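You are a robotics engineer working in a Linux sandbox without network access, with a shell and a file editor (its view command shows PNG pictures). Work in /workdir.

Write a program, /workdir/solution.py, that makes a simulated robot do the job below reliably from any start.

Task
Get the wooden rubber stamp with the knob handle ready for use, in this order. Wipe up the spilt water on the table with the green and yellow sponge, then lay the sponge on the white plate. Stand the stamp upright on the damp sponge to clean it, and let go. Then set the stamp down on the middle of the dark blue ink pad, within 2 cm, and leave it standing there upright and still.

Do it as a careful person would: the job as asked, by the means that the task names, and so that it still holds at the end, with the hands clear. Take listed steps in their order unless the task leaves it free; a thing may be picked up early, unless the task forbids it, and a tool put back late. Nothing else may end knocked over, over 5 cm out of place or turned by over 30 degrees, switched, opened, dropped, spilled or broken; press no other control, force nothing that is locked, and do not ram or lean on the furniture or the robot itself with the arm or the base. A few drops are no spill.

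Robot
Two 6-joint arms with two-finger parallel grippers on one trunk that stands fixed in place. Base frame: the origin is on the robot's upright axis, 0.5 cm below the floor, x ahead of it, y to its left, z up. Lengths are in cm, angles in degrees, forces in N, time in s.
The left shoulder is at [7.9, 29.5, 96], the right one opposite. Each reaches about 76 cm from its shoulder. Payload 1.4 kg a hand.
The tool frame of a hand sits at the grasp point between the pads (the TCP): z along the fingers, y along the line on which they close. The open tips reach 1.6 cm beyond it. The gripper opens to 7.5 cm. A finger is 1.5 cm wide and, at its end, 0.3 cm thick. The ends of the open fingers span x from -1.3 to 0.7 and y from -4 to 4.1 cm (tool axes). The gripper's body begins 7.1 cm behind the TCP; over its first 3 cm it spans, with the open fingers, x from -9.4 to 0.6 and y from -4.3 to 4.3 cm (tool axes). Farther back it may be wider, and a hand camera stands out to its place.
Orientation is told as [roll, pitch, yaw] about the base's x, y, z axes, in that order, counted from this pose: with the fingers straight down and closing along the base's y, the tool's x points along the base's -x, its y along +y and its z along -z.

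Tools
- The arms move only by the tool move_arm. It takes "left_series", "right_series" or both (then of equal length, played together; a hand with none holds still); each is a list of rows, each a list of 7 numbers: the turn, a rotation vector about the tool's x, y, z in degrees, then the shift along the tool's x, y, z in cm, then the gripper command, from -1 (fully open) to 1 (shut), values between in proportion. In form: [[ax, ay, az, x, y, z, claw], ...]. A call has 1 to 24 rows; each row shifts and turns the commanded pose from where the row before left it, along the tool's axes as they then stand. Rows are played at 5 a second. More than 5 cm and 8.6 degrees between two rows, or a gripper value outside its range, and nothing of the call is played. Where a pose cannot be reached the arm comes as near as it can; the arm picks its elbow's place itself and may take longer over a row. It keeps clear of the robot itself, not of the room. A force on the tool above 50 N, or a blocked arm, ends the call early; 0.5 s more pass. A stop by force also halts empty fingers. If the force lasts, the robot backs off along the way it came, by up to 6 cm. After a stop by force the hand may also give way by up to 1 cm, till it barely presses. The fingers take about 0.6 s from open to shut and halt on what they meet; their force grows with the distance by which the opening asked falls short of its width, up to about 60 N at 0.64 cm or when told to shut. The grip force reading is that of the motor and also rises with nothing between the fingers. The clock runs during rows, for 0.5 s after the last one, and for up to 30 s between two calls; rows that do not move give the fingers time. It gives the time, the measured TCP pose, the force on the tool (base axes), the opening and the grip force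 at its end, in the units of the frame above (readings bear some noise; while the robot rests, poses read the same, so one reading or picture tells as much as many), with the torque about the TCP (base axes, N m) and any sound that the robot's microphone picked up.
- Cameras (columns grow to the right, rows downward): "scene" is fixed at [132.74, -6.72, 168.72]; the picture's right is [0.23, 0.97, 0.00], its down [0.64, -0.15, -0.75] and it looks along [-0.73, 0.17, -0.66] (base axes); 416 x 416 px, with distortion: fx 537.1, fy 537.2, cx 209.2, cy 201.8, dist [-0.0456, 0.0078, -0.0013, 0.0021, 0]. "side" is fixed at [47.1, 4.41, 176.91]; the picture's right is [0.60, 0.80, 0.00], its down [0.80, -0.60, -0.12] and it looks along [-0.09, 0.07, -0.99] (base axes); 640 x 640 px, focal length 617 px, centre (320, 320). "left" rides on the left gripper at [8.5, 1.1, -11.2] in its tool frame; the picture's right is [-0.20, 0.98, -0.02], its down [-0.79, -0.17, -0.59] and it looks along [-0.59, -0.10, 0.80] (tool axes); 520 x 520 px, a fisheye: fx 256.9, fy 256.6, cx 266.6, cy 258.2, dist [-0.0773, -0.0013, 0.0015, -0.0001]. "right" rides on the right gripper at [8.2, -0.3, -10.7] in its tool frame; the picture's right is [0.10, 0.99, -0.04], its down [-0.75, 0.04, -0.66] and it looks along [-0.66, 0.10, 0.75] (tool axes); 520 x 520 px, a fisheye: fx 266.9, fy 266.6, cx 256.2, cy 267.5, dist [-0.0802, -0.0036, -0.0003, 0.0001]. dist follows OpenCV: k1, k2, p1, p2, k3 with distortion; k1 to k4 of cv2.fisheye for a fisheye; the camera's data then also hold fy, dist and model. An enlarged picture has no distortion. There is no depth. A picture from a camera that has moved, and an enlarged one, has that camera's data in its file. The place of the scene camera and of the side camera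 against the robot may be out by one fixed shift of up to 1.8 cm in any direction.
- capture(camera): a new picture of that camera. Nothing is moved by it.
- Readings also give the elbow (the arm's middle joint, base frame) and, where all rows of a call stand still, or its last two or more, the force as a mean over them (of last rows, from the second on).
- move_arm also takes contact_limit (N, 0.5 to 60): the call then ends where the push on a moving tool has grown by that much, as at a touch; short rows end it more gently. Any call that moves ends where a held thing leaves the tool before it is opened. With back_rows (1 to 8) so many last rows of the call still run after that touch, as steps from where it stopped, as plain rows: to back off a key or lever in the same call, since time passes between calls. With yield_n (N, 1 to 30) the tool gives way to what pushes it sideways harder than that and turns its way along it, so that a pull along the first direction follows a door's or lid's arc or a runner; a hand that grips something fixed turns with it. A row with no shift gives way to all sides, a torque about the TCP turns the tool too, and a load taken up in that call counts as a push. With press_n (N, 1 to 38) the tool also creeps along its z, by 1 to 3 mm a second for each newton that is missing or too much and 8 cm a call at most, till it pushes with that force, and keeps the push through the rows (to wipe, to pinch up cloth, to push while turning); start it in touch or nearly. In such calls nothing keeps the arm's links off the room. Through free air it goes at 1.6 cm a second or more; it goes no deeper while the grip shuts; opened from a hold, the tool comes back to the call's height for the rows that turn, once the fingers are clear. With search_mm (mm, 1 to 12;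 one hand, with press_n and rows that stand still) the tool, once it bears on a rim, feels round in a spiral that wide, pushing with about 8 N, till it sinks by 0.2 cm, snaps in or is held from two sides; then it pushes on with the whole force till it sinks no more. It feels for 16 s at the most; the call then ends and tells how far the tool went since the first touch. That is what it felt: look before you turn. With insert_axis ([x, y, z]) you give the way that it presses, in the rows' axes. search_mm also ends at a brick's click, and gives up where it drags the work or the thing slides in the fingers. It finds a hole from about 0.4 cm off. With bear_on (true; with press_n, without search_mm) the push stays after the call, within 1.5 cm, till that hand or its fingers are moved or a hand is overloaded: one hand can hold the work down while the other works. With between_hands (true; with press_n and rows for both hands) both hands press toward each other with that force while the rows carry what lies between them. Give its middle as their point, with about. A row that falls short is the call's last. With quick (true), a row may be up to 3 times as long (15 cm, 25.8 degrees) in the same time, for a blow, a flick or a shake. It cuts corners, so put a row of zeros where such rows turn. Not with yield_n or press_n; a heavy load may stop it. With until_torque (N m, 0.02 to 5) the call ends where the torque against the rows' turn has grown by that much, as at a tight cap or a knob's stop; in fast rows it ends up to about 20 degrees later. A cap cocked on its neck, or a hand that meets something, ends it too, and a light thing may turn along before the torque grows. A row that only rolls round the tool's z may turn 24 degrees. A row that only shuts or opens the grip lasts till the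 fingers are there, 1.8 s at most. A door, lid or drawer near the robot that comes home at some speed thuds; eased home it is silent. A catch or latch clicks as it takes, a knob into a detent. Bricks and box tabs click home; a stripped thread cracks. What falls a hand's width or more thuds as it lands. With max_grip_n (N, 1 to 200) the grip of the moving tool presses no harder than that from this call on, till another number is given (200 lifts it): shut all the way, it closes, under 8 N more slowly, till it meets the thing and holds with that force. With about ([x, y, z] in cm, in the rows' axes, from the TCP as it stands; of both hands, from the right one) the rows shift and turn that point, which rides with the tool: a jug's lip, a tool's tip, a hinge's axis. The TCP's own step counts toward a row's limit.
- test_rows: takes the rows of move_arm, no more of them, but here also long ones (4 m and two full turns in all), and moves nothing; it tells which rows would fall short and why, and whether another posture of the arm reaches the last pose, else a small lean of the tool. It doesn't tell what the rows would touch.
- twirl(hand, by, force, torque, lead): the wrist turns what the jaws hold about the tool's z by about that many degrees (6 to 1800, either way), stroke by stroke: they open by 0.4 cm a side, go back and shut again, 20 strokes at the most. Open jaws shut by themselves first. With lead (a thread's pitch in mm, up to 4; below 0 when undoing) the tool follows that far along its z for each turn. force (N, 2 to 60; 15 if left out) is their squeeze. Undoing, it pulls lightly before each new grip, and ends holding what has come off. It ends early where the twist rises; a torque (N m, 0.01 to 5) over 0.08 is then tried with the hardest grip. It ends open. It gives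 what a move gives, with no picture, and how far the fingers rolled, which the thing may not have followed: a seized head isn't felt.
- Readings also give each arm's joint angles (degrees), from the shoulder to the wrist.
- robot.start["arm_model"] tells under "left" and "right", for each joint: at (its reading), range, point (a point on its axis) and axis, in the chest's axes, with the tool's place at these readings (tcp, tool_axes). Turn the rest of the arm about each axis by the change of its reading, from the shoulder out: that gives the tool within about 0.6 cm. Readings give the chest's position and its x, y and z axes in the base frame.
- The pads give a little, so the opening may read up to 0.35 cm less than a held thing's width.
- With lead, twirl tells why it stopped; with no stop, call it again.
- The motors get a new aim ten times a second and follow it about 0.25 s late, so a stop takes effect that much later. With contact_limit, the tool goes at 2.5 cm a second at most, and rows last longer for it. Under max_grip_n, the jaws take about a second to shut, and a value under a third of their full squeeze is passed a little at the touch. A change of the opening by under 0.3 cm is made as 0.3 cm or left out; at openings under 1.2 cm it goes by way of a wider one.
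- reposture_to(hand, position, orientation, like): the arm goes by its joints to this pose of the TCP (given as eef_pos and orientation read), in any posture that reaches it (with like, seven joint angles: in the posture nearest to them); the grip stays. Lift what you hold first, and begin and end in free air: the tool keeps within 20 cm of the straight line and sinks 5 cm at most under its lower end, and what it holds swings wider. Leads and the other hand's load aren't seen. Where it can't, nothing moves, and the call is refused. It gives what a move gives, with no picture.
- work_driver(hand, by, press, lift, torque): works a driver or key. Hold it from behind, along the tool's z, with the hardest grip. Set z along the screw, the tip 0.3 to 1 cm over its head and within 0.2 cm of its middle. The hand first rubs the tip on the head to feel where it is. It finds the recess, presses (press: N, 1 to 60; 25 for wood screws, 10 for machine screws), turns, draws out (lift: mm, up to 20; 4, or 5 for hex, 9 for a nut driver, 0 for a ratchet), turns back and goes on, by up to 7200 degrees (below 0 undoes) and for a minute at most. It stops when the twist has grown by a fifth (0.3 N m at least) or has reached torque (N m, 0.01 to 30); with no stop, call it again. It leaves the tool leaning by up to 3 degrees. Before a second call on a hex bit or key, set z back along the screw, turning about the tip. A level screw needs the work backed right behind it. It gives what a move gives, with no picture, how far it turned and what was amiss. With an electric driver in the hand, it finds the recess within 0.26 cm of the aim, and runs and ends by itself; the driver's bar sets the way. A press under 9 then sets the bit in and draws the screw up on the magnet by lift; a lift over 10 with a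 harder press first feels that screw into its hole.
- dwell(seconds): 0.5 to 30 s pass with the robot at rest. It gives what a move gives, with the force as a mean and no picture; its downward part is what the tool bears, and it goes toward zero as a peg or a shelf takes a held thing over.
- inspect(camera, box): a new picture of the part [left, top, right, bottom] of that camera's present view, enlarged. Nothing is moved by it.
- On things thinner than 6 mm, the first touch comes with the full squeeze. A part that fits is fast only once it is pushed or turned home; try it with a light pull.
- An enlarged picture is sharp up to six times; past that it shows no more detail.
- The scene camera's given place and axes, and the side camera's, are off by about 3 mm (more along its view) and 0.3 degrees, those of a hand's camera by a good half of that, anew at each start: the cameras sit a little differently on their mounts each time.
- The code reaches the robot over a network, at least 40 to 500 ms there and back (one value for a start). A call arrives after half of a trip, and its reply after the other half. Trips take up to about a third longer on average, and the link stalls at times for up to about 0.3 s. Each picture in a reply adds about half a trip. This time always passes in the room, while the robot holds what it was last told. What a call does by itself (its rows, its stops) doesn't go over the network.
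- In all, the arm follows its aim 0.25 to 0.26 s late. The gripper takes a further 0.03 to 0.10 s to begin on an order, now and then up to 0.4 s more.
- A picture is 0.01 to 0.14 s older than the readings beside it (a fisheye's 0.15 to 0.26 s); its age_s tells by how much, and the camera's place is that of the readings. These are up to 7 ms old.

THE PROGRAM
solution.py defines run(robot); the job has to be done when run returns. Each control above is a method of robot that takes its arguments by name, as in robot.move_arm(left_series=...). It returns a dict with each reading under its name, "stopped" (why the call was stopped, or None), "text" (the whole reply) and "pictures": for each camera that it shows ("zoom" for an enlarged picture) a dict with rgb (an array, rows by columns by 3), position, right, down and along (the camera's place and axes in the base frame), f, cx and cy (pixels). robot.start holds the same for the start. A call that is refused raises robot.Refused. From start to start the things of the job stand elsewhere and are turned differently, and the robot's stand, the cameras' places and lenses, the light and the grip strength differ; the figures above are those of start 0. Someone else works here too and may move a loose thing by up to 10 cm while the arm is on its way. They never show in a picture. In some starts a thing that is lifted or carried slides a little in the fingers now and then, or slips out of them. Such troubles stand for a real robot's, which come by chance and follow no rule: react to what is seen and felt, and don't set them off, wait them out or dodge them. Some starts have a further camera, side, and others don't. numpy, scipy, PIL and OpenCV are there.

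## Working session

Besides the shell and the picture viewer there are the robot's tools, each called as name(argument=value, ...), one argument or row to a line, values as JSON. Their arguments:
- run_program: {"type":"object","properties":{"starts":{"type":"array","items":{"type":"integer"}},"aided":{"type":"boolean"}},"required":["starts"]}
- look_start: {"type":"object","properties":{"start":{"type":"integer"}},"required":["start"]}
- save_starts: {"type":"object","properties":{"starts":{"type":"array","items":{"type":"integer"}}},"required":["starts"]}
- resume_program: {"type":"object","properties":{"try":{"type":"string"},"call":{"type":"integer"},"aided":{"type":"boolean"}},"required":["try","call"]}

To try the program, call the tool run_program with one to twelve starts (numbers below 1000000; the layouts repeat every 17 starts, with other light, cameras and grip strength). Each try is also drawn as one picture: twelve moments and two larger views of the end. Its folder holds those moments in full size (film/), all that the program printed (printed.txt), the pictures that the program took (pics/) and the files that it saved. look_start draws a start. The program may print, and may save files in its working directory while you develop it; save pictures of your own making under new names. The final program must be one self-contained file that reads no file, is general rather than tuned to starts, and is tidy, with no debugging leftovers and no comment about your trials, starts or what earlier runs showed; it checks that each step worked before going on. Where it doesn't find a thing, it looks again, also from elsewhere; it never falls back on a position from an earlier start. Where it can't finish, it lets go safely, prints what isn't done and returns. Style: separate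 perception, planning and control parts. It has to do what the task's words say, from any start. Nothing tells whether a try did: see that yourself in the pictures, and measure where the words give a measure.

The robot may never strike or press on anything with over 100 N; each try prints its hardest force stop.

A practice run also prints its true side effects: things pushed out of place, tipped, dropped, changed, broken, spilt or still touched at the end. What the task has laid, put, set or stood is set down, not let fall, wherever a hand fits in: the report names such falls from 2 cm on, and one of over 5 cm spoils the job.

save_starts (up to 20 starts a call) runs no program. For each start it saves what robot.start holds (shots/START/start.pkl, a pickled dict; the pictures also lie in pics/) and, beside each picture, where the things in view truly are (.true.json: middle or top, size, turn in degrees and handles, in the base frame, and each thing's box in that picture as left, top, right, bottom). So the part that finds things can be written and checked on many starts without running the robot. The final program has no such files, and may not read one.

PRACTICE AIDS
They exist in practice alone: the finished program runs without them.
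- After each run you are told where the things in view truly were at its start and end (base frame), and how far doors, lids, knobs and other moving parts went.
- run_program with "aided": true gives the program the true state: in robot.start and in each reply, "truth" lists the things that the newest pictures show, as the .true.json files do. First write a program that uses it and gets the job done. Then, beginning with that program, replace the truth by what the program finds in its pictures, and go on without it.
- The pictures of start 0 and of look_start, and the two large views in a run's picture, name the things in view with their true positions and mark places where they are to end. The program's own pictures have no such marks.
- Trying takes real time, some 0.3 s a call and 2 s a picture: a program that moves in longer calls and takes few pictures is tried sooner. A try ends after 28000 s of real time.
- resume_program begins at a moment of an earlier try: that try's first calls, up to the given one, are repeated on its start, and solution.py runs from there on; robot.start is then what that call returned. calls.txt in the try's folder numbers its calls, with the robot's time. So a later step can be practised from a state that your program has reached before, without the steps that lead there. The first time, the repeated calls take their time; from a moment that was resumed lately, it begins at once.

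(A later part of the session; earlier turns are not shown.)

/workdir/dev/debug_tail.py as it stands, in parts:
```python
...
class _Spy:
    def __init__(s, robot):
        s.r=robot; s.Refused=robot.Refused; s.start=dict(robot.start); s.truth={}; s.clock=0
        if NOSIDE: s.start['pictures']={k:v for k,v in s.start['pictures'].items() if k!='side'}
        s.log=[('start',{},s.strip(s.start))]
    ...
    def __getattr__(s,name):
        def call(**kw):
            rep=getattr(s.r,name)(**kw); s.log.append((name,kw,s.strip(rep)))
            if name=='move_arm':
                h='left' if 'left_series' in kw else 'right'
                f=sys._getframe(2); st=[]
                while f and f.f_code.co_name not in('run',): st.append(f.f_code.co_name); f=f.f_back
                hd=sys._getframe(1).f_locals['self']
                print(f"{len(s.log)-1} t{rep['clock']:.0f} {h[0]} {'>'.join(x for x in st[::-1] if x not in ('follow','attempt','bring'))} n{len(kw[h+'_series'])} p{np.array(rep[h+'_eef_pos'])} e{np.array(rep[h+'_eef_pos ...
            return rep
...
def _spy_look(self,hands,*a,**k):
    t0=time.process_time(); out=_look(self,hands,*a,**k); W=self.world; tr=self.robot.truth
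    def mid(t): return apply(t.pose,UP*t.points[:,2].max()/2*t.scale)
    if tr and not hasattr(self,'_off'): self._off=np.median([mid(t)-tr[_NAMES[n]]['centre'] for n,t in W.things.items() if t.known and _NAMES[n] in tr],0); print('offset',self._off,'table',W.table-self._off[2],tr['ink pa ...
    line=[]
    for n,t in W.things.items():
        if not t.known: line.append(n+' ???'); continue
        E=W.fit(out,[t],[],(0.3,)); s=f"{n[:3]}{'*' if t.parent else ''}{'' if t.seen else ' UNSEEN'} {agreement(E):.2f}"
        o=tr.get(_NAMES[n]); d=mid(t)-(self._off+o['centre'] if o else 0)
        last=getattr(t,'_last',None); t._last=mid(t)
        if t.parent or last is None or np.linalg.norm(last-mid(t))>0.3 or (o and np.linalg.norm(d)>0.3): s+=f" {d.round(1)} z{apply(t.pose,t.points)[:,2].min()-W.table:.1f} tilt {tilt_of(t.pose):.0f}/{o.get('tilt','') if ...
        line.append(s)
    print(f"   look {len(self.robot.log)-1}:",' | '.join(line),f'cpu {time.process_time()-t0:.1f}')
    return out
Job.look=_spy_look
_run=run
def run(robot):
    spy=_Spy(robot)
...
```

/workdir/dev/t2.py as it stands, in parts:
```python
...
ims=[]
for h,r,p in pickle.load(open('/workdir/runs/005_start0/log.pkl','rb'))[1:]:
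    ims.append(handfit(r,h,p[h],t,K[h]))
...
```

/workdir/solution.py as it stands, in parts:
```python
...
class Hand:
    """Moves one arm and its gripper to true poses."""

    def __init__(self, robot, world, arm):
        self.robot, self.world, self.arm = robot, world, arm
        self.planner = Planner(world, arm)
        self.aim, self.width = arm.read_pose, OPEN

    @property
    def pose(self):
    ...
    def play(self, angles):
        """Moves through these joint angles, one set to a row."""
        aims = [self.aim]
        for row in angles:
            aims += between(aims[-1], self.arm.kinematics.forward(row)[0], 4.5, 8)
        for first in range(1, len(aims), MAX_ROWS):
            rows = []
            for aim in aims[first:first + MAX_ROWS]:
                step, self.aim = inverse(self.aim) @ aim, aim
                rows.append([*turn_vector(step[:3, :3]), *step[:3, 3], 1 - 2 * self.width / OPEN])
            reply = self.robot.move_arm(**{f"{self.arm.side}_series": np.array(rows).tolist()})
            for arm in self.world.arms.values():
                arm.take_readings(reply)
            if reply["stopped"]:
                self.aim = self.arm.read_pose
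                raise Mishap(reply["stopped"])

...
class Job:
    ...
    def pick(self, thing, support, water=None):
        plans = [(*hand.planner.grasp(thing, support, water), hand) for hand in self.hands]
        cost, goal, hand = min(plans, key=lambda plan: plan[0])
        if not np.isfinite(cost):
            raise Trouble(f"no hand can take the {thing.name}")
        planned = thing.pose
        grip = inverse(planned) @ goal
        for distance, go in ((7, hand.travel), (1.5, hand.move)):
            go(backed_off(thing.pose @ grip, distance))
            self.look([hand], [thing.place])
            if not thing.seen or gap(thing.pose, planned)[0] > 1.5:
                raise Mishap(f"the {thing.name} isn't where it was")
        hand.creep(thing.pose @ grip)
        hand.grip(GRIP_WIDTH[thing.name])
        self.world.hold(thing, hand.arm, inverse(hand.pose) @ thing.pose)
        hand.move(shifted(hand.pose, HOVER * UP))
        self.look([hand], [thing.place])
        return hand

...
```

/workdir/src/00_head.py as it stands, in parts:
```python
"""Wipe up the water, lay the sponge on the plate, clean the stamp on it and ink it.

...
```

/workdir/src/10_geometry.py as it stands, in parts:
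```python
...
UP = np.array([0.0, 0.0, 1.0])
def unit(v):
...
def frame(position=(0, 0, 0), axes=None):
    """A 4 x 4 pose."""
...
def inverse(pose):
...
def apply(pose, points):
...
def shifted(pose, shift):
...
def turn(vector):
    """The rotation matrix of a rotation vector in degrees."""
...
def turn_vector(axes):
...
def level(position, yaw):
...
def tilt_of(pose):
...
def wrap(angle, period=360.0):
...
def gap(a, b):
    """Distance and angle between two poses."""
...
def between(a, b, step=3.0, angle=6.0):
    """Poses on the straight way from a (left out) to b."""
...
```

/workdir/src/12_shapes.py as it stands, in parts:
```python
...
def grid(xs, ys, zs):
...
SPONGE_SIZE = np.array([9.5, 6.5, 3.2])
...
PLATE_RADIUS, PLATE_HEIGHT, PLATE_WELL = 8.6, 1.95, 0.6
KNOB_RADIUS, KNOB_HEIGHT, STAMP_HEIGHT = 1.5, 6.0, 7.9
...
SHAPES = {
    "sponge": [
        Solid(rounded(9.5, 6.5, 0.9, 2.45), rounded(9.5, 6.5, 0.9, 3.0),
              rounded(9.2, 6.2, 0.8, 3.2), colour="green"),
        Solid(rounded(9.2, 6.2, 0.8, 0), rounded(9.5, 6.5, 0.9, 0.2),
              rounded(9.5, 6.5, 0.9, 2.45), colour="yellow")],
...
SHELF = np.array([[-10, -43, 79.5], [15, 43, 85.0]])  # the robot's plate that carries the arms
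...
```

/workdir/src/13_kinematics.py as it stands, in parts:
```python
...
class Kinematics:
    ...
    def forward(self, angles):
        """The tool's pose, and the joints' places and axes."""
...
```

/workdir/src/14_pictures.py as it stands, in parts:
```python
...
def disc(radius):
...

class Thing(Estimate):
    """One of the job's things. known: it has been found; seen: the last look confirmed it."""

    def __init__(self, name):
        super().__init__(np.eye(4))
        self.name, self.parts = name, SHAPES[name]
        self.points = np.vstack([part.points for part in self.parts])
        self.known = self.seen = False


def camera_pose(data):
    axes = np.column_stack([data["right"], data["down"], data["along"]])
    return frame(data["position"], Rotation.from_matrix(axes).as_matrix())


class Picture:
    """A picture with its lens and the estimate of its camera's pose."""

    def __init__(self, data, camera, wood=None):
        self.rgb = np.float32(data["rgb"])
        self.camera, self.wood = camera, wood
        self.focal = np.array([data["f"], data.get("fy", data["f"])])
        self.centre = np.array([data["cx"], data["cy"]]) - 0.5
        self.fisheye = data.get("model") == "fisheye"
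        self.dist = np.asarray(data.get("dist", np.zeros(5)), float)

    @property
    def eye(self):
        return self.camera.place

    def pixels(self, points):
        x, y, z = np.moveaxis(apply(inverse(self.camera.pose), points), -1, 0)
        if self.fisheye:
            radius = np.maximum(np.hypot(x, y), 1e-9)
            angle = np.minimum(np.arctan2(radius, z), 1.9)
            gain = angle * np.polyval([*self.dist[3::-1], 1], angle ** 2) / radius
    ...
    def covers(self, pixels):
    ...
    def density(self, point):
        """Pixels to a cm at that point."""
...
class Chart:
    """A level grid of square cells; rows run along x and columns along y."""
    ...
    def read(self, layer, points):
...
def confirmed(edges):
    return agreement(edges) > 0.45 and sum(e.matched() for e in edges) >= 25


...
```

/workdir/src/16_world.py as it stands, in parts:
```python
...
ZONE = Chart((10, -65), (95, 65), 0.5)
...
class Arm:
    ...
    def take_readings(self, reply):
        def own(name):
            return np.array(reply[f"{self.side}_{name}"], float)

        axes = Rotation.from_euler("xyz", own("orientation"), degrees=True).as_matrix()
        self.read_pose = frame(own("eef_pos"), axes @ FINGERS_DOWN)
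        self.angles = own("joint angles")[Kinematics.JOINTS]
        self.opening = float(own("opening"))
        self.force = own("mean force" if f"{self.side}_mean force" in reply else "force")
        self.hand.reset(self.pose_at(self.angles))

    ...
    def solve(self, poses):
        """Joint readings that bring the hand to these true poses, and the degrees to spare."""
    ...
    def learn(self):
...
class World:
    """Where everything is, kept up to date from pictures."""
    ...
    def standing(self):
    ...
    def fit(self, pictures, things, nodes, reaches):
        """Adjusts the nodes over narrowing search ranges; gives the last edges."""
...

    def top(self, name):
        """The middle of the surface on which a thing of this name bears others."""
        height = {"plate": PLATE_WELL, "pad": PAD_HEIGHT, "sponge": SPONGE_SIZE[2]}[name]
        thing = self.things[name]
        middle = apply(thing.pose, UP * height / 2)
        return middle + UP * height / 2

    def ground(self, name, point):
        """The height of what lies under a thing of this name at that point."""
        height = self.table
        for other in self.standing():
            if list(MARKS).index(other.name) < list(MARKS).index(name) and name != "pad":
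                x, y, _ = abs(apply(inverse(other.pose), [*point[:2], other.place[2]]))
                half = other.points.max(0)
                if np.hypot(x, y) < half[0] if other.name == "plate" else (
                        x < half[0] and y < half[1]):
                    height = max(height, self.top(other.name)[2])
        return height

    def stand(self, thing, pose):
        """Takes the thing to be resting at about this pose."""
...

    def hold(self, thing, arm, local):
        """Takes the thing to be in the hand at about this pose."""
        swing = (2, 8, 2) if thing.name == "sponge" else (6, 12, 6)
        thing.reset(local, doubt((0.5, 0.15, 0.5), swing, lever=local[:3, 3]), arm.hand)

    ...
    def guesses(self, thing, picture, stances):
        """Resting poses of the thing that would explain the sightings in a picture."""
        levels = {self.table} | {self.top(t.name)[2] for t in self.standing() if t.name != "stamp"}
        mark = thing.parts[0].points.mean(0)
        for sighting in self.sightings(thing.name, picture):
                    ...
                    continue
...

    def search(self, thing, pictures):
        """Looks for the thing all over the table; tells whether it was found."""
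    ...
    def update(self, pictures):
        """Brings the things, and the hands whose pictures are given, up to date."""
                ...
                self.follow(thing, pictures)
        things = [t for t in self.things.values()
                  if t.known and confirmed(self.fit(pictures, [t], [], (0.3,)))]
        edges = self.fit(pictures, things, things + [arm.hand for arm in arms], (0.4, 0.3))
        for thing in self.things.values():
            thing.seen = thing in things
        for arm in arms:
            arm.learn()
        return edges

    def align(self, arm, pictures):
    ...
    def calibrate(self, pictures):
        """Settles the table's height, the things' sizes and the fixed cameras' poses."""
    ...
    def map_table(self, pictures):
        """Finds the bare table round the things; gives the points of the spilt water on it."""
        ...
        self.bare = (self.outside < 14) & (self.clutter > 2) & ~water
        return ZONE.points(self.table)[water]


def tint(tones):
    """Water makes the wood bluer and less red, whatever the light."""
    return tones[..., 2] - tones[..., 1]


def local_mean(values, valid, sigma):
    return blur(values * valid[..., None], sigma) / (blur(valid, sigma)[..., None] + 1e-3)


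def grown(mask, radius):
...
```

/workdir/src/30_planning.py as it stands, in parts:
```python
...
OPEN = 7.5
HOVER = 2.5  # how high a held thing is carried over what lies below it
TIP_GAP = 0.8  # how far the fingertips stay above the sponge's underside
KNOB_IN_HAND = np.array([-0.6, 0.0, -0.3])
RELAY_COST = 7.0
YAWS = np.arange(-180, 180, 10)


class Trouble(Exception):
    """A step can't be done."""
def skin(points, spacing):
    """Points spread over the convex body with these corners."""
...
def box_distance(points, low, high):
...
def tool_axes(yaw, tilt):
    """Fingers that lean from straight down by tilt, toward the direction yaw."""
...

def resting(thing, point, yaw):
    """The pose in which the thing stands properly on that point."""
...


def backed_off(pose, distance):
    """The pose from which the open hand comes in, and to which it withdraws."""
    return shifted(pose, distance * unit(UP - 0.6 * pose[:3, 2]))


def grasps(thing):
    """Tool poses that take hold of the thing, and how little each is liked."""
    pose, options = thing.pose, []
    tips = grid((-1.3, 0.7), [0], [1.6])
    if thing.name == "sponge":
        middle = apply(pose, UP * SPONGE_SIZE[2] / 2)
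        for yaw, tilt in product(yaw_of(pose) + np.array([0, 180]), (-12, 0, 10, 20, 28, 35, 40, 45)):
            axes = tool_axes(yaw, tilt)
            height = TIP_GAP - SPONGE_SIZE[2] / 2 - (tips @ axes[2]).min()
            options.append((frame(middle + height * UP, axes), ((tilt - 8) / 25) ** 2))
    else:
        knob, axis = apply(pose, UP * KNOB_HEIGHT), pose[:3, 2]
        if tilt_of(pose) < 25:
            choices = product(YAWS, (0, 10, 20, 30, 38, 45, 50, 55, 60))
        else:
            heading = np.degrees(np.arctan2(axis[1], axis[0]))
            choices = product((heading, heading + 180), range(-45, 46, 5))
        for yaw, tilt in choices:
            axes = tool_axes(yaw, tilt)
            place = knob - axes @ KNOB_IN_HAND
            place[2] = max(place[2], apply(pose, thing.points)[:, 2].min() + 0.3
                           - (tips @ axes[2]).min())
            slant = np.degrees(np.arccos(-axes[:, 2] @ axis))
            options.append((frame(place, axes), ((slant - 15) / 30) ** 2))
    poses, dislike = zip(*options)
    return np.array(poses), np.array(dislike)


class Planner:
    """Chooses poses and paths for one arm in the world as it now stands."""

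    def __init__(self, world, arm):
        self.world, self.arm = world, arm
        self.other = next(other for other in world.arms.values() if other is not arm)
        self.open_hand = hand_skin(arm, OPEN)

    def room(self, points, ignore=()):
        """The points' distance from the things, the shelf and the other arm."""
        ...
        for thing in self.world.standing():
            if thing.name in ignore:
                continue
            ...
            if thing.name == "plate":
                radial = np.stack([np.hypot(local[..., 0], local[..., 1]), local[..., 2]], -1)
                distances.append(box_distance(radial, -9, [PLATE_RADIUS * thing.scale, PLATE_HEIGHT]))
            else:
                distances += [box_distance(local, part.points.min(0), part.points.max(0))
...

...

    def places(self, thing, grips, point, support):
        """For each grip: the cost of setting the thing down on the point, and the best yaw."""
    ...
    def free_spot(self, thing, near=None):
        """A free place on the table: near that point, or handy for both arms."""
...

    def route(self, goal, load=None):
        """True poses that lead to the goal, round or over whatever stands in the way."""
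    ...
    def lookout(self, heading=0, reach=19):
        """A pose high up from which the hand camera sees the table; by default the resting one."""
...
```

View /workdir/pics/m.png

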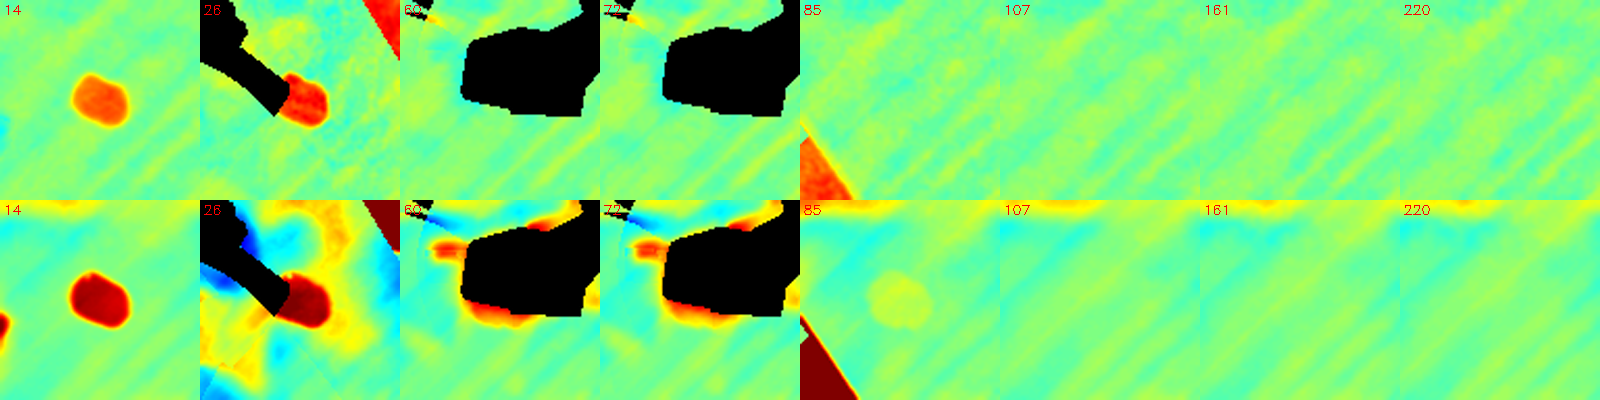

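```bash
cd /workdir && python3 - <<'E'
p='src/30_planning.py'; s=open(p).read()
a=s.index("def resting("); b=s.index("class Planner:")
s=s[:a]+'''def backed_off(pose, distance):
    """The pose from which the open hand comes in, and to which it withdraws."""
    return shifted(pose, distance * unit(UP - 0.6 * pose[:3, 2]))


def stances(thing):
    """Poses in which the thing may rest over the origin: its proper one and, last, its present."""
    flipped = thing.name == "sponge" and tilt_of(thing.pose) > 90
    turns = [turn([180 * flipped, 0, 0])]
    if thing.name == "stamp" and tilt_of(thing.pose) > 35:
        turns.append(thing.pose[:3, :3])
    return [frame([*-(axes @ thing.middle)[:2], -(thing.points @ axes[2]).min()], axes)
            for axes in turns]


def grasps(thing, stance):
    """Grips (tool poses in the thing's frame) for that stance, and how little each is liked."""
    axis = stance[:3, 2]
    if thing.name == "sponge":
        choices = product((0, 180), (-12, 0, 10, 20, 28, 35, 40, 45))
    elif axis[2] > 0.99:
        choices = product(YAWS, (0, 10, 20, 30, 38, 45, 50, 55, 60, 65))
    else:
        heading = np.degrees(np.arctan2(axis[1], axis[0]))
        choices = product((heading, heading + 180), range(-45, 46, 5))
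    grips, dislike = [], []
    for yaw, tilt in choices:
        axes = tool_axes(yaw, tilt)
        reach = -(FINGERTIPS @ axes[2]).min()
        if thing.name == "sponge":
            place = (TIP_GAP + reach) * UP
            dislike.append(((tilt - 8) / 25) ** 2)
        else:
            place = apply(stance, UP * KNOB_HEIGHT) - axes @ KNOB_IN_HAND
            place[2] = max(place[2], 0.3 + reach)
            dislike.append(((np.degrees(np.arccos(-axes[:, 2] @ axis)) - 15) / 30) ** 2)
        grips.append(inverse(stance) @ frame(place, axes))
    return np.array(grips), np.array(dislike)


'''+s[b:]
s=s.replace("RELAY_COST = 7.0\nYAWS = np.arange(-180, 180, 10)\n","FINGERTIPS = grid((-1.3, 0.7), [0], [1.6])\nRELAY_COST = 4.0  # of setting a thing down to take it anew\nYAWS = np.arange(-180, 180, 10)\nSPINS = np.array([level(0, yaw) for yaw in YAWS])\n")
s=s.replace('''                radial = np.stack([np.hypot(local[..., 0], local[..., 1]), local[..., 2]], -1)
                distances.append(box_distance(radial, -9, [PLATE_RADIUS * thing.scale, PLATE_HEIGHT]))
''','''                beyond = np.hypot(local[..., 0], local[..., 1]) - PLATE_RADIUS * thing.scale
                above = local[..., 2] - np.interp(beyond, (-5, 0), (0, PLATE_HEIGHT))
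                distances.append(box_distance(np.stack([beyond, above], -1), -20, 0))
''')
s=s.replace("def room(self, points, ignore=()):","def room(self, points, ignore=None):").replace("if thing.name in ignore:","if thing is ignore:")
a=s.index("    def places("); b=s.index("    def route(")
s=s[:a]+'''    def free_spot(self, thing):
        """A free place on the table that is handy for both arms."""
        points = ZONE.points(self.world.table)[::4, ::4].reshape(-1, 3)
        radius = np.linalg.norm(thing.points - thing.middle, axis=1).max()
        room = np.minimum(self.room(points, thing), ZONE.read(self.world.clutter, points))
        cost = (np.maximum(radius + 4 - room, 0) ** 2 + ZONE.read(self.world.outside, points)
                + np.maximum(SHELF[1, 0] + 15 - points[:, 0], 0))
        for arm in (self.arm, self.other):
            cost += ((np.linalg.norm((points - arm.kinematics.base)[:, :2], axis=1) - 44) / 6) ** 2
        return points[cost.argmin()]

    def strokes(self, sponge, grip, water):
        """The best way to wipe: its cost, and the sponge's poses at the two ends of the stroke."""
        options, stance = [], stances(sponge)[0]
        for spin, way in product(SPINS[::2], (0, 1)):
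            axes = spin[:3, :3]
            low, high = (water @ axes).min(0), (water @ axes).max(0)
            middle, half = axes @ (low + high) / 2, np.maximum((high - low) / 2, 2.5)
            missed = max(half[1 - way] + 1.3 - SPONGE_SIZE[1 - way] / 2, 0)
            for before, after in ((2, 2), (3, 0), (0, 3), (0, 0)):
                ends = [frame(middle + reach * axes[:, way], axes) @ stance
                        for reach in (-half[way] - before, half[way] + after)]
                options.append((ends, 2.5 * missed + 0.3 * (4 - before - after)))
        ends, cost = map(np.array, zip(*options))
        cost = cost + self.cost(ends @ grip, sponge).max(1)
        fine = np.isfinite(cost)
        if fine.any():
            crowding = self.crowding(ends[fine].reshape(-1, 4, 4), skin(sponge.points, 2.5), sponge)
            cost[fine] += crowding.reshape(-1, 2).max(1)
        return cost.min(), ends[cost.argmin()]

    def grasping(self, thing, poses, stance, stops):
        """The grips, and for each pose and grip the cost of taking the thing to its best stop."""
        grips, dislike = grasps(thing, stance)
        onward = self.placing(thing, grips, stops).min(1)
        return grips, dislike + onward + self.cost(poses[:, None] @ grips, thing)

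    def placing(self, thing, grips, stops):
        """For each grip and stop: the cost of setting the thing down there, and of the rest."""
        return self.cost(stops.poses @ grips[:, None], thing) + stops.rest

    def grasp(self, thing, stops, water=None):
        """The cost of the best grip for all that is to be done with the thing, and that grip."""
        grips, (cost,) = self.grasping(thing, thing.pose[None], stances(thing)[-1], stops)
        cost += 0.3 * self.cost([backed_off(thing.pose @ grip, 4) for grip in grips], thing)
        if water is not None:
            cost += [min(self.strokes(thing, grip, water)[0], 5 * RELAY_COST) for grip in grips]
        return cost.min(), grips[cost.argmin()]

'''+s[b:]
s=s.rstrip()+'''


class Stops:
    """The poses in which a thing may be set down, with the cost of the rest of its way.

    Those on the support come first; the others lie on the table, to change the grip or hand.
    Without a support, the table is where the way ends.
    """

    def __init__(self, planners, thing, support):
        spot, proper = planners[0].free_spot(thing), stances(thing)[0]
        self.point = support.top if support else spot
        nearer = self.point - 0.8 * unit(self.point * [1, 1, 0])
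        self.poses = np.vstack([frame(point) @ SPINS @ proper for point in (self.point, nearer)])
        self.rest = np.repeat([0.0, 3.0], len(SPINS))
        self.on_support = len(self.poses) if support else 0
        for stance in stances(thing):
            poses = frame(spot) @ SPINS @ stance
            rest = np.min([p.grasping(thing, poses, stance, self)[1] for p in planners], (0, 2))
            self.poses = np.vstack([self.poses, poses])
            self.rest = np.r_[self.rest, RELAY_COST + rest]


'''
open(p,'w').write(s)

p='src/14_pictures.py'; s=open(p).read()
a=s.index("class Thing("); b=s.index("def camera_pose")
s=s[:a]+'''class Thing(Estimate):
    """One of the job's things.

    known: it has been found; sure: its pose was confirmed, and no picture since is against it.
    """

    def __init__(self, name):
        super().__init__(np.eye(4))
        self.name, self.parts = name, SHAPES[name]
        self.points = np.vstack([part.points for part in self.parts])
        self.middle = UP * (PLATE_WELL if name == "plate" else self.points[:, 2].max()) / 2
        self.known = self.sure = False

    @property
    def centre(self):
        return apply(self.pose, self.middle)

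    @property
    def top(self):
        """The middle of the surface on which it bears other things."""
        return self.centre + self.middle

    @property
    def lowest(self):
        return apply(self.pose, self.points)[:, 2].min()

    def rests_on(self, point, radius):
        """Whether it stands level on that point, its middle within the radius."""
        tilt = tilt_of(self.pose)
        return ((tilt < 10 if self.name == "stamp" else abs(wrap(tilt, 180)) < 10)
                and abs(self.lowest - point[2]) < 1.0
                and np.linalg.norm((self.centre - point)[:2]) < radius)


'''+s[b:]
open(p,'w').write(s)

p='src/16_world.py'; s=open(p).read()
a=s.index("    def top(self, name):"); b=s.index("    def ground(")
s=s[:a]+s[b:]
s=s.replace("self.top(other.name)[2]","other.top[2]").replace("self.top(t.name)[2]","t.top[2]")
s=s.replace('''        self.force = own("mean force" if f"{self.side}_mean force" in reply else "force")
''','''        self.squeeze = float(own("finger_force"))
''')
s=s.replace('''    def hold(self, thing, arm, local):''','''    def release(self, thing):
        """Takes the thing to have come to rest under where it was held, until it is seen."""
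        fall = thing.lowest - self.ground(thing.name, thing.centre)
        self.stand(thing, shifted(thing.pose, -fall * UP))
        thing.sure = False

    def hold(self, thing, arm, local):''')
s=s.replace('''        things = [t for t in self.things.values()
                  if t.known and confirmed(self.fit(pictures, [t], [], (0.3,)))]
        edges = self.fit(pictures, things, things + [arm.hand for arm in arms], (0.4, 0.3))
        for thing in self.things.values():
            thing.seen = thing in things
        for arm in arms:
            arm.learn()
        return edges
''','''        seen = []
        for thing in self.things.values():
            edges = self.fit(pictures, [thing], [], (0.3,)) if thing.known else []
            hidden = sum(e.expected for e in edges) < 50
            thing.sure = confirmed(edges) or (thing.sure and hidden)
            seen += [thing] * confirmed(edges)
        self.fit(pictures, seen, seen + [arm.hand for arm in arms], (0.4, 0.3))
        for arm in arms:
            arm.learn()
''')
s=s.replace('''        return ZONE.points(self.table)[water]

''','''        return ZONE.points(self.table)[water]

    def water_left(self, pictures, puddle):
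        """The wet points in and round the former puddle, and which of its own points are shown."""
        chart = Chart(puddle.min(0) - 9, puddle.max(0) + 9, 0.25)
        wetness = tint(self.marks(pictures, chart).mean(0))
        wet = cv2.morphologyEx(np.uint8(wetness.filled(0) > 0.025), cv2.MORPH_OPEN, disc(1))
        points = chart.points(self.table)[wet > 0]
        near = np.linalg.norm(points[:, None] - puddle, axis=-1).min(1) < 1.5
        return points[near], ~chart.read(np.ma.getmaskarray(wetness), puddle)

''')
open(p,'w').write(s)
E
sed -i 's/return agreement(edges) > 0.45 and sum(e.matched() for e in edges) >= 25/return bool(agreement(edges) > 0.45 and sum(e.matched() for e in edges) >= 25)/' src/14_pictures.py
cat > src/40_control.py <<'E'
# ----------------------------------------------------------------------------
# Control: one arm
# ----------------------------------------------------------------------------

MAX_ROWS = 24
GRIP_WIDTH = {"sponge": 4.8, "stamp": 0.0}


class Mishap(Trouble):
    """One try at a step went wrong; another may follow."""


class Hand:
    """Moves one arm and its gripper to true poses."""

    def __init__(self, robot, world, arm):
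        self.robot, self.world, self.arm = robot, world, arm
        self.planner = Planner(world, arm)
        self.aim, self.width = arm.read_pose, OPEN  # as last commanded

    @property
    def pose(self):
        return self.arm.hand.pose

    @property
    def lag(self):
        """How far the tool has stayed above its command."""
        return self.arm.read_pose[2, 3] - self.aim[2, 3]

    @property
    def load(self):
        return next((t for t in self.world.things.values() if t.parent is self.arm.hand), None)

    @property
    def feels_load(self):
        return self.arm.opening > 0.8 and self.arm.squeeze > 1.5

    def aimed_angles(self):
        return self.arm.kinematics.solve(self.aim[None], 0)[0][0]

    def send(self, rows):
        reply = self.robot.move_arm(**{f"{self.arm.side}_series": np.array(rows).tolist()})
        for arm in self.world.arms.values():
            arm.take_readings(reply)
        if reply["stopped"]:
            self.aim = self.arm.read_pose
            raise Mishap(reply["stopped"])

    def play(self, angles):
        """Moves through these joint angles, one set to a row."""
        aims = [self.aim]
        for row in angles:
            aims += between(aims[-1], self.arm.kinematics.forward(row)[0], 4.5, 8)
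        steps = [inverse(a) @ b for a, b in zip(aims, aims[1:])]
        rows = [[*turn_vector(s[:3, :3]), *s[:3, 3], 1 - 2 * self.width / OPEN] for s in steps]
        for first in range(0, len(rows), MAX_ROWS):
            self.send(rows[first:first + MAX_ROWS])
            self.aim = aims[min(first + MAX_ROWS, len(rows))]

    def follow(self, path, pace):
        """Moves along the poses at up to pace cm a row; each call starts and ends gently."""
        path = [self.pose, *path]
        times = np.cumsum([0] + [max(gap(a, b) / np.array([pace, 2.8 * pace])) + 1e-6
                                 for a, b in zip(path, path[1:])])
        angles = self.arm.solve(path)[0]
        fading = np.maximum(1 - times / min(times[-1], 2), 0)
        angles += np.outer(fading, self.aimed_angles() - angles[0])
        halts = np.linspace(0, times[-1], int(times[-1] / (MAX_ROWS - 4)) + 2)
        for begin, end in zip(halts, halts[1:]):
            ramp = np.minimum(np.arange(int(end - begin) + 3) + 1, 3)
            speed = np.minimum(ramp, ramp[::-1])
            marks = begin + (end - begin) * np.cumsum(speed) / speed.sum()
            self.play(np.column_stack([np.interp(marks, times, joint) for joint in angles.T]))

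    def move(self, goal, pace=1.2):
        """Moves straight toward the goal, as far as the joints allow."""
        path = np.array([self.pose] + between(self.pose, goal, 1, 3))
        spare = self.arm.solve(path)[1]
        self.follow(path[np.minimum.accumulate(spare) >= min(0, spare[0])], pace)

    def travel(self, goal):
        self.follow(self.planner.route(goal, self.load), 1.8 if self.load else 2.8)

    def creep(self, goal, tolerance=0.25):
        """Closes in on a goal nearby, making up for the joints' friction."""
        wanted = self.arm.solve([goal])[0][0]
        for _ in range(6):
            distance, swing = gap(self.pose, goal)
            if distance < tolerance and swing < 2.5:
                return
            if gap(self.aim, self.arm.read_pose)[0] > 2:
                break
            shares = np.linspace(0, 0.9, int(max(distance / 0.5, swing / 3)) + 3)[1:]
            self.play(self.aimed_angles() + np.outer(shares, wanted - self.arm.angles))
        if gap(self.pose, goal)[0] > 0.7:
            raise Mishap(f"the {self.arm.side} hand is held up")

    def raise_aim(self, height):
        row = [0, 0, 0, *self.aim[2, :3] * height / 2, 1 - 2 * self.width / OPEN]
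        self.send([row, row])
        self.aim = shifted(self.aim, height * UP)

    def lower(self, height):
        """Goes straight down till the load bears, as is expected with the tool at that height."""
        for _ in range(12):
            before = self.pose[2, 3]
            step = np.clip(before - height, 0.3, 0.8)
            self.raise_aim(-step)
            above, stalled = self.pose[2, 3] - height, before - self.pose[2, 3] < 0.4 * step
            if above < -0.5 or (stalled and (above < 0.3 and self.lag > 0.3 or self.lag > 1.5)):
                return

    def grip(self, width):
        """Brings the fingers to that opening, slowly. What they hold then is checked apart."""
        widths = np.linspace(min(self.arm.opening, OPEN), width, 7)[1:]
        self.width = width
        for _ in range(3):
            with suppress(Mishap):
                return self.send([[0] * 6 + [1 - 2 * w / OPEN] for w in widths])
            widths = [width] * 2

    def park(self):
        rest = self.planner.lookout()
        if gap(self.pose, rest)[0] > 4:
            self.travel(rest)


# ----------------------------------------------------------------------------
# Control: the job
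# ----------------------------------------------------------------------------

TRIES = 10  # rounds that a step may take
WIPE_DEPTH = 1.0  # how far below the table the soft arm is aimed, to press the sponge on it
LEEWAY = {"plate": 2.5, "sponge": 2.2, "pad": 1.4}  # how far from the middle a thing may rest


class Job:
    """The steps of the job. Each makes one try, and tells whether it has seen its work done."""

    def __init__(self, robot):
        self.robot = robot
        self.world = World(robot.start)
        self.plate, self.pad, self.sponge, self.stamp = self.world.things.values()
        self.hands = [Hand(robot, self.world, arm) for arm in self.world.arms.values()]
        self.planners = [hand.planner for hand in self.hands]
        self.puddle = self.water = np.zeros((0, 3))

    # Looking

    def capture(self, name):
        return self.world.picture(name, self.robot.capture(camera=name)["pictures"][name])

    def enlarge(self, name, picture, points):
        """Enlarged pictures round those of the points that the picture covers."""
        size, zooms = np.array(picture.rgb.shape[1::-1]), []
        for point in points:
            if picture.covers(picture.pixels(point)):
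                half = min(12 * picture.density(point), size.min() / 2 - 1)
                pixel = np.clip(picture.pixels(point), half, size - 1 - half)
                box = np.r_[pixel - half, pixel + half].astype(int).tolist()
                data = self.robot.inspect(camera=name, box=box)["pictures"]["zoom"]
                zooms.append(self.world.picture(name, data, picture.wood))
        return zooms

    def look(self, hands, *points):
        """Updates the world from the fixed cameras, enlarged at the points, and these hands'."""
        pictures = []
        for name in self.world.fixed:
            picture = self.capture(name)
            pictures += [picture] + self.enlarge(name, picture, points)
        pictures += [self.capture(hand.arm.side) for hand in hands]
        self.world.update(pictures)
        return pictures

    def views(self, *points):
        """Looks from one place after another, for as long as the caller asks for more."""
        yield self.look(self.hands, *points)
        for hand in self.hands:
            if hand.load:
                self.carry(hand, None)
                yield self.look(self.hands, *points)
        for hand in self.hands:
            if not hand.load:
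                for heading, reach in ((25, 32), (50, 25), (-10, 19)):
                    hand.travel(hand.planner.lookout(heading, reach))
                    pictures = self.look(self.hands, *points)
                    yield pictures
                hand.park()

    def find(self, *things):
        """Makes sure of where the things are, and leaves the empty hands parked."""
        views = self.views(*(thing.centre for thing in things if thing.known))
        while not all(thing.sure or thing.parent for thing in things):
            if next(views, None) is None:
                missing = " or the ".join(thing.name for thing in things if not thing.sure)
                raise Trouble(f"I can't find the {missing}")
        self.clear()

    def watch(self, hand):
        """Looks how the load sits in the hand."""
        if not hand.feels_load:
            raise Mishap(f"the {hand.load.name} isn't in the fingers")
        self.look([hand], hand.load.centre)

    # Handling

    def clear(self):
        for hand in self.hands:
            if not hand.load:
                hand.park()

    def take(self, thing, support, water=None):
        """Gives the hand that holds the thing, picking it up first if need be."""
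        for hand in self.hands:
            if hand.load is thing:
                return hand
        stops, planned = Stops(self.planners, thing, support), thing.pose
        plans = [(*hand.planner.grasp(thing, stops, water), hand) for hand in self.hands]
        cost, grip, hand = min(plans, key=lambda plan: plan[0])
        if not np.isfinite(cost):
            raise Mishap(f"no hand can bring the {thing.name} to the {support.name}")
        for go, distance in ((hand.travel, 7), (hand.move, 3.2)):
            go(backed_off(thing.pose @ grip, distance))
            self.look([hand], thing.centre)
            shift, swing = gap(thing.pose, planned)
            if not thing.sure or shift > 1.5 or swing > 15:
                raise Mishap(f"the {thing.name} isn't where it was")
        for distance, tolerance in ((2.8, 0.25), (1.2, 0.35), (0, 0.22)):
            hand.creep(backed_off(thing.pose @ grip, distance), tolerance)
        hand.grip(GRIP_WIDTH[thing.name])
        self.world.hold(thing, hand.arm, inverse(hand.pose) @ thing.pose)
        if hand.feels_load:
            self.lift(hand)
        self.watch(hand)
        return hand

    def lift(self, hand):
        thing = hand.load
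        lack = self.world.ground(thing.name, thing.centre) + HOVER + 0.5 - thing.lowest
        if lack > 1:
            hand.move(shifted(hand.pose, lack * UP))

    def carry(self, hand, support):
        """Brings the load over its next stop; gives that, and whether it is on the support."""
        thing, grip = hand.load, inverse(hand.load.local)
        stops = Stops(self.planners, thing, support)
        (cost,) = hand.planner.placing(thing, grip[None], stops)
        if not np.isfinite(cost.min()):
            raise Mishap(f"the {thing.name} can't be set down as it is held")
        goal = stops.poses[cost.argmin()]
        hand.travel(shifted(goal @ grip, HOVER * UP))
        return goal, cost.argmin() < stops.on_support

    def set_down(self, hand, support):
        """Sets the load down on the support, or on the table on its way there."""
        thing = hand.load
        goal, arrived = self.carry(hand, support)
        before = support.top if arrived else None
        self.watch(hand)
        if arrived:
            if not support.sure or np.linalg.norm(support.top - before) > 1.5:
                raise Mishap(f"the {support.name} isn't where it was")
            goal = shifted(goal, support.top - before)
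        if gap(thing.pose, goal)[1] > 12:
            raise Mishap(f"the {thing.name} has turned in the fingers")
        tool = goal @ inverse(thing.local)
        hand.move(shifted(tool, 1.2 * UP))
        hand.creep(shifted(tool, 0.8 * UP), 0.35)
        hand.lower(tool[2, 3])
        self.watch(hand)
        if arrived and not (support.sure and thing.rests_on(support.top, LEEWAY[support.name])):
            raise Mishap(f"the {thing.name} doesn't sit well on the {support.name}")
        self.let_go(hand)
        hand.park()

    def let_go(self, hand):
        """Opens the fingers and draws them clear."""
        if hand.lag > 0.8:
            hand.raise_aim(hand.lag - 0.3)
        if hand.width < OPEN:
            hand.grip(OPEN)
        if hand.load:
            self.world.release(hand.load)
        if hand.pose[2, 3] < self.world.table + 16:
            hand.move(backed_off(hand.pose, 7))

    def recover(self):
        """Gets into the clear after a mishap, keeping what is still held, and looks round."""
        for hand in self.hands:
            if hand.load and hand.feels_load:
                self.lift(hand)
            else:
                self.let_go(hand)
        self.look(self.hands)

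    def give_up(self):
        """Sets down what is held, if need be right where it is, and parks the arms."""
        for hand in self.hands:
            with suppress(Trouble, self.robot.Refused):
                if hand.load:
                    self.set_down(hand, None)
            with suppress(Trouble, self.robot.Refused):
                if hand.load:
                    hand.lower(hand.pose[2, 3] - hand.load.lowest + self.world.table)
            with suppress(Trouble, self.robot.Refused):
                self.let_go(hand)
                hand.park()

    # Steps

    def persist(self, step):
        """Repeats the step till it has worked."""
        mishap = None
        for _ in range(TRIES):
            try:
                if mishap:
                    self.recover()
                mishap = None
                if step():
                    return
            except Mishap as error:
                mishap = error
                print(f"Trying again: {mishap}")
        raise Trouble(mishap or "it didn't work out in several tries")

    def take_bearings(self):
        """Measures the table's height and the hands' true poses before anything moves."""
        world = self.world
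        pictures = {name: self.capture(name) for name in world.cameras}
        for thing in world.things.values():
            any(world.search(thing, [pictures[name]]) for name in world.fixed)
        if not world.standing():
            return False
        places = [thing.centre for thing in world.standing()]
        world.calibrate([picture for name in world.fixed
                         for picture in [pictures[name]] + self.enlarge(name, pictures[name], places)])
        world.update(list(pictures.values()))
        return True

    def survey(self):
        self.clear()
        for pictures in self.views():
            self.puddle = self.water = self.world.map_table(pictures)
            if len(self.puddle) and all(thing.sure for thing in self.world.things.values()):
                return True
        missing = [thing.name for thing in self.world.things.values() if not thing.sure]
        raise Trouble(f"I can't find the {' or the '.join(missing) or 'water'}")

    def wipe(self):
        self.find(self.sponge, self.plate)
        hand = self.take(self.sponge, self.plate, self.water)
        cost, ends = hand.planner.strokes(self.sponge, inverse(self.sponge.local), self.water)
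        if not np.isfinite(cost):
            self.set_down(hand, None)
            return False
        hand.travel(shifted(ends[0] @ inverse(self.sponge.local), HOVER * UP))
        self.watch(hand)
        if gap(self.sponge.pose, ends[0])[1] > 12:
            raise Mishap("the sponge has turned in the fingers")
        near, far = ends @ inverse(self.sponge.local)
        for goal in (near, far, near, far, near):
            hand.move(shifted(goal, -WIPE_DEPTH * UP), 1.0)
        self.lift(hand)
        self.watch(hand)
        self.carry(hand, self.plate)
        return self.table_is_dry()

    def table_is_dry(self):
        """Looks for water that is left. A speck that has outlasted a wipe of its own is none."""
        shown = np.zeros(len(self.puddle), bool)
        for pictures in self.views(self.puddle.mean(0)):
            left, in_view = self.world.water_left(pictures, self.puddle)
            shown |= in_view
            stain = self.water is not self.puddle and len(self.water) / 2 < len(left) < 100
            if len(left) > 8 and not stain:
                self.water = left
                return False
            if shown.mean() > 0.9:
                return True
        raise Trouble("I can't see whether the table is dry")

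    def bring(self, thing, support):
        self.find(thing, support)
        if thing.parent is None and thing.rests_on(support.top, LEEWAY[support.name]):
            return True
        self.set_down(self.take(thing, support), support)
        return False

    def check(self):
        """Sees that everything still holds a moment later, with the hands clear."""
        self.robot.dwell(seconds=1)
        self.look(self.hands, self.stamp.centre)
        return self.bring(self.sponge, self.plate) and self.bring(self.stamp, self.pad)


def run(robot):
    job = Job(robot)
    steps = {
        "measure the table": job.take_bearings,
        "find the things and the water": job.survey,
        "wipe up the water": job.wipe,
        "lay the sponge on the plate": lambda: job.bring(job.sponge, job.plate),
        "stand the stamp on the sponge": lambda: job.bring(job.stamp, job.sponge),
        "stand the stamp on the ink pad": lambda: job.bring(job.stamp, job.pad),
        "check the result": job.check,
    }
    for index, step in enumerate(steps.values()):
        try:
            job.persist(step)
        except (Trouble, robot.Refused) as trouble:
            job.give_up()
            print(f"Stopped: {trouble}. Not done: {', '.join(list(steps)[index:])}.")
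            return
    print("Done: the table is dry, the sponge is on the plate and the stamp stands on the ink pad.")
E
python3 - <<'E'
p='/workdir/dev/debug_tail.py'; s=open(p).read()
s=s.replace("if t.seen else","if t.sure else").replace("('follow','attempt','bring')","('follow','persist','bring','play','<lambda>','_spy_look')")
s=s.replace("hd=sys._getframe(1).f_locals['self']\n","hd=sys._getframe(1).f_locals['self']; aim=hd.aim\n                for r in kw[h+'_series']: aim=aim@frame(r[3:6],turn(r[:3]))\n").replace("-hd.aim[:3,3]}","-aim[:3,3]} T{180-tilt_of(aim):.0f}")
s=s.replace("[round(t.scale,3) for t in W.things.values()]","np.array([t.scale for t in W.things.values()])")
s=s.replace("_run=run\n","""_wl=World.water_left
def _spy_wl(self,p,w):
    o=_wl(self,p,w); print('   water left',len(o[0]),'shown',o[1].mean(),'puddle',w.mean(0),len(w)/4); return o
World.water_left=_spy_wl
_run=run
""")
open(p,'w').write(s)
import pickle
for e in pickle.load(open('/workdir/runs/005_start0/log.pkl','rb')): print(e[1]['left_opening'],e[1]['left_finger_force'],end=' | ')
E
```

```text
7.49 0.1 | 7.49 0.1 | 7.49 0.0 | 7.49 0.0 | 7.49 0.1 | 7.49 0.0 | 7.49 0.1 | 7.49 0.1 | 7.49 0.0 | 7.49 0.1 | 7.49 0.0 | 7.49 0.1 | 7.49 0.1 | 7.49 0.0 | 7.49 0.0 | 7.49 0.0 | 7.49 0.0 | 7.49 0.0 | 7.49 0.1 | 3.82 0.1 | 7.49 0.0 | 7.49 0.0 | 7.49 0.1 | 7.49 0.0 | 7.49 0.1 | 7.49 0.0 | 
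```

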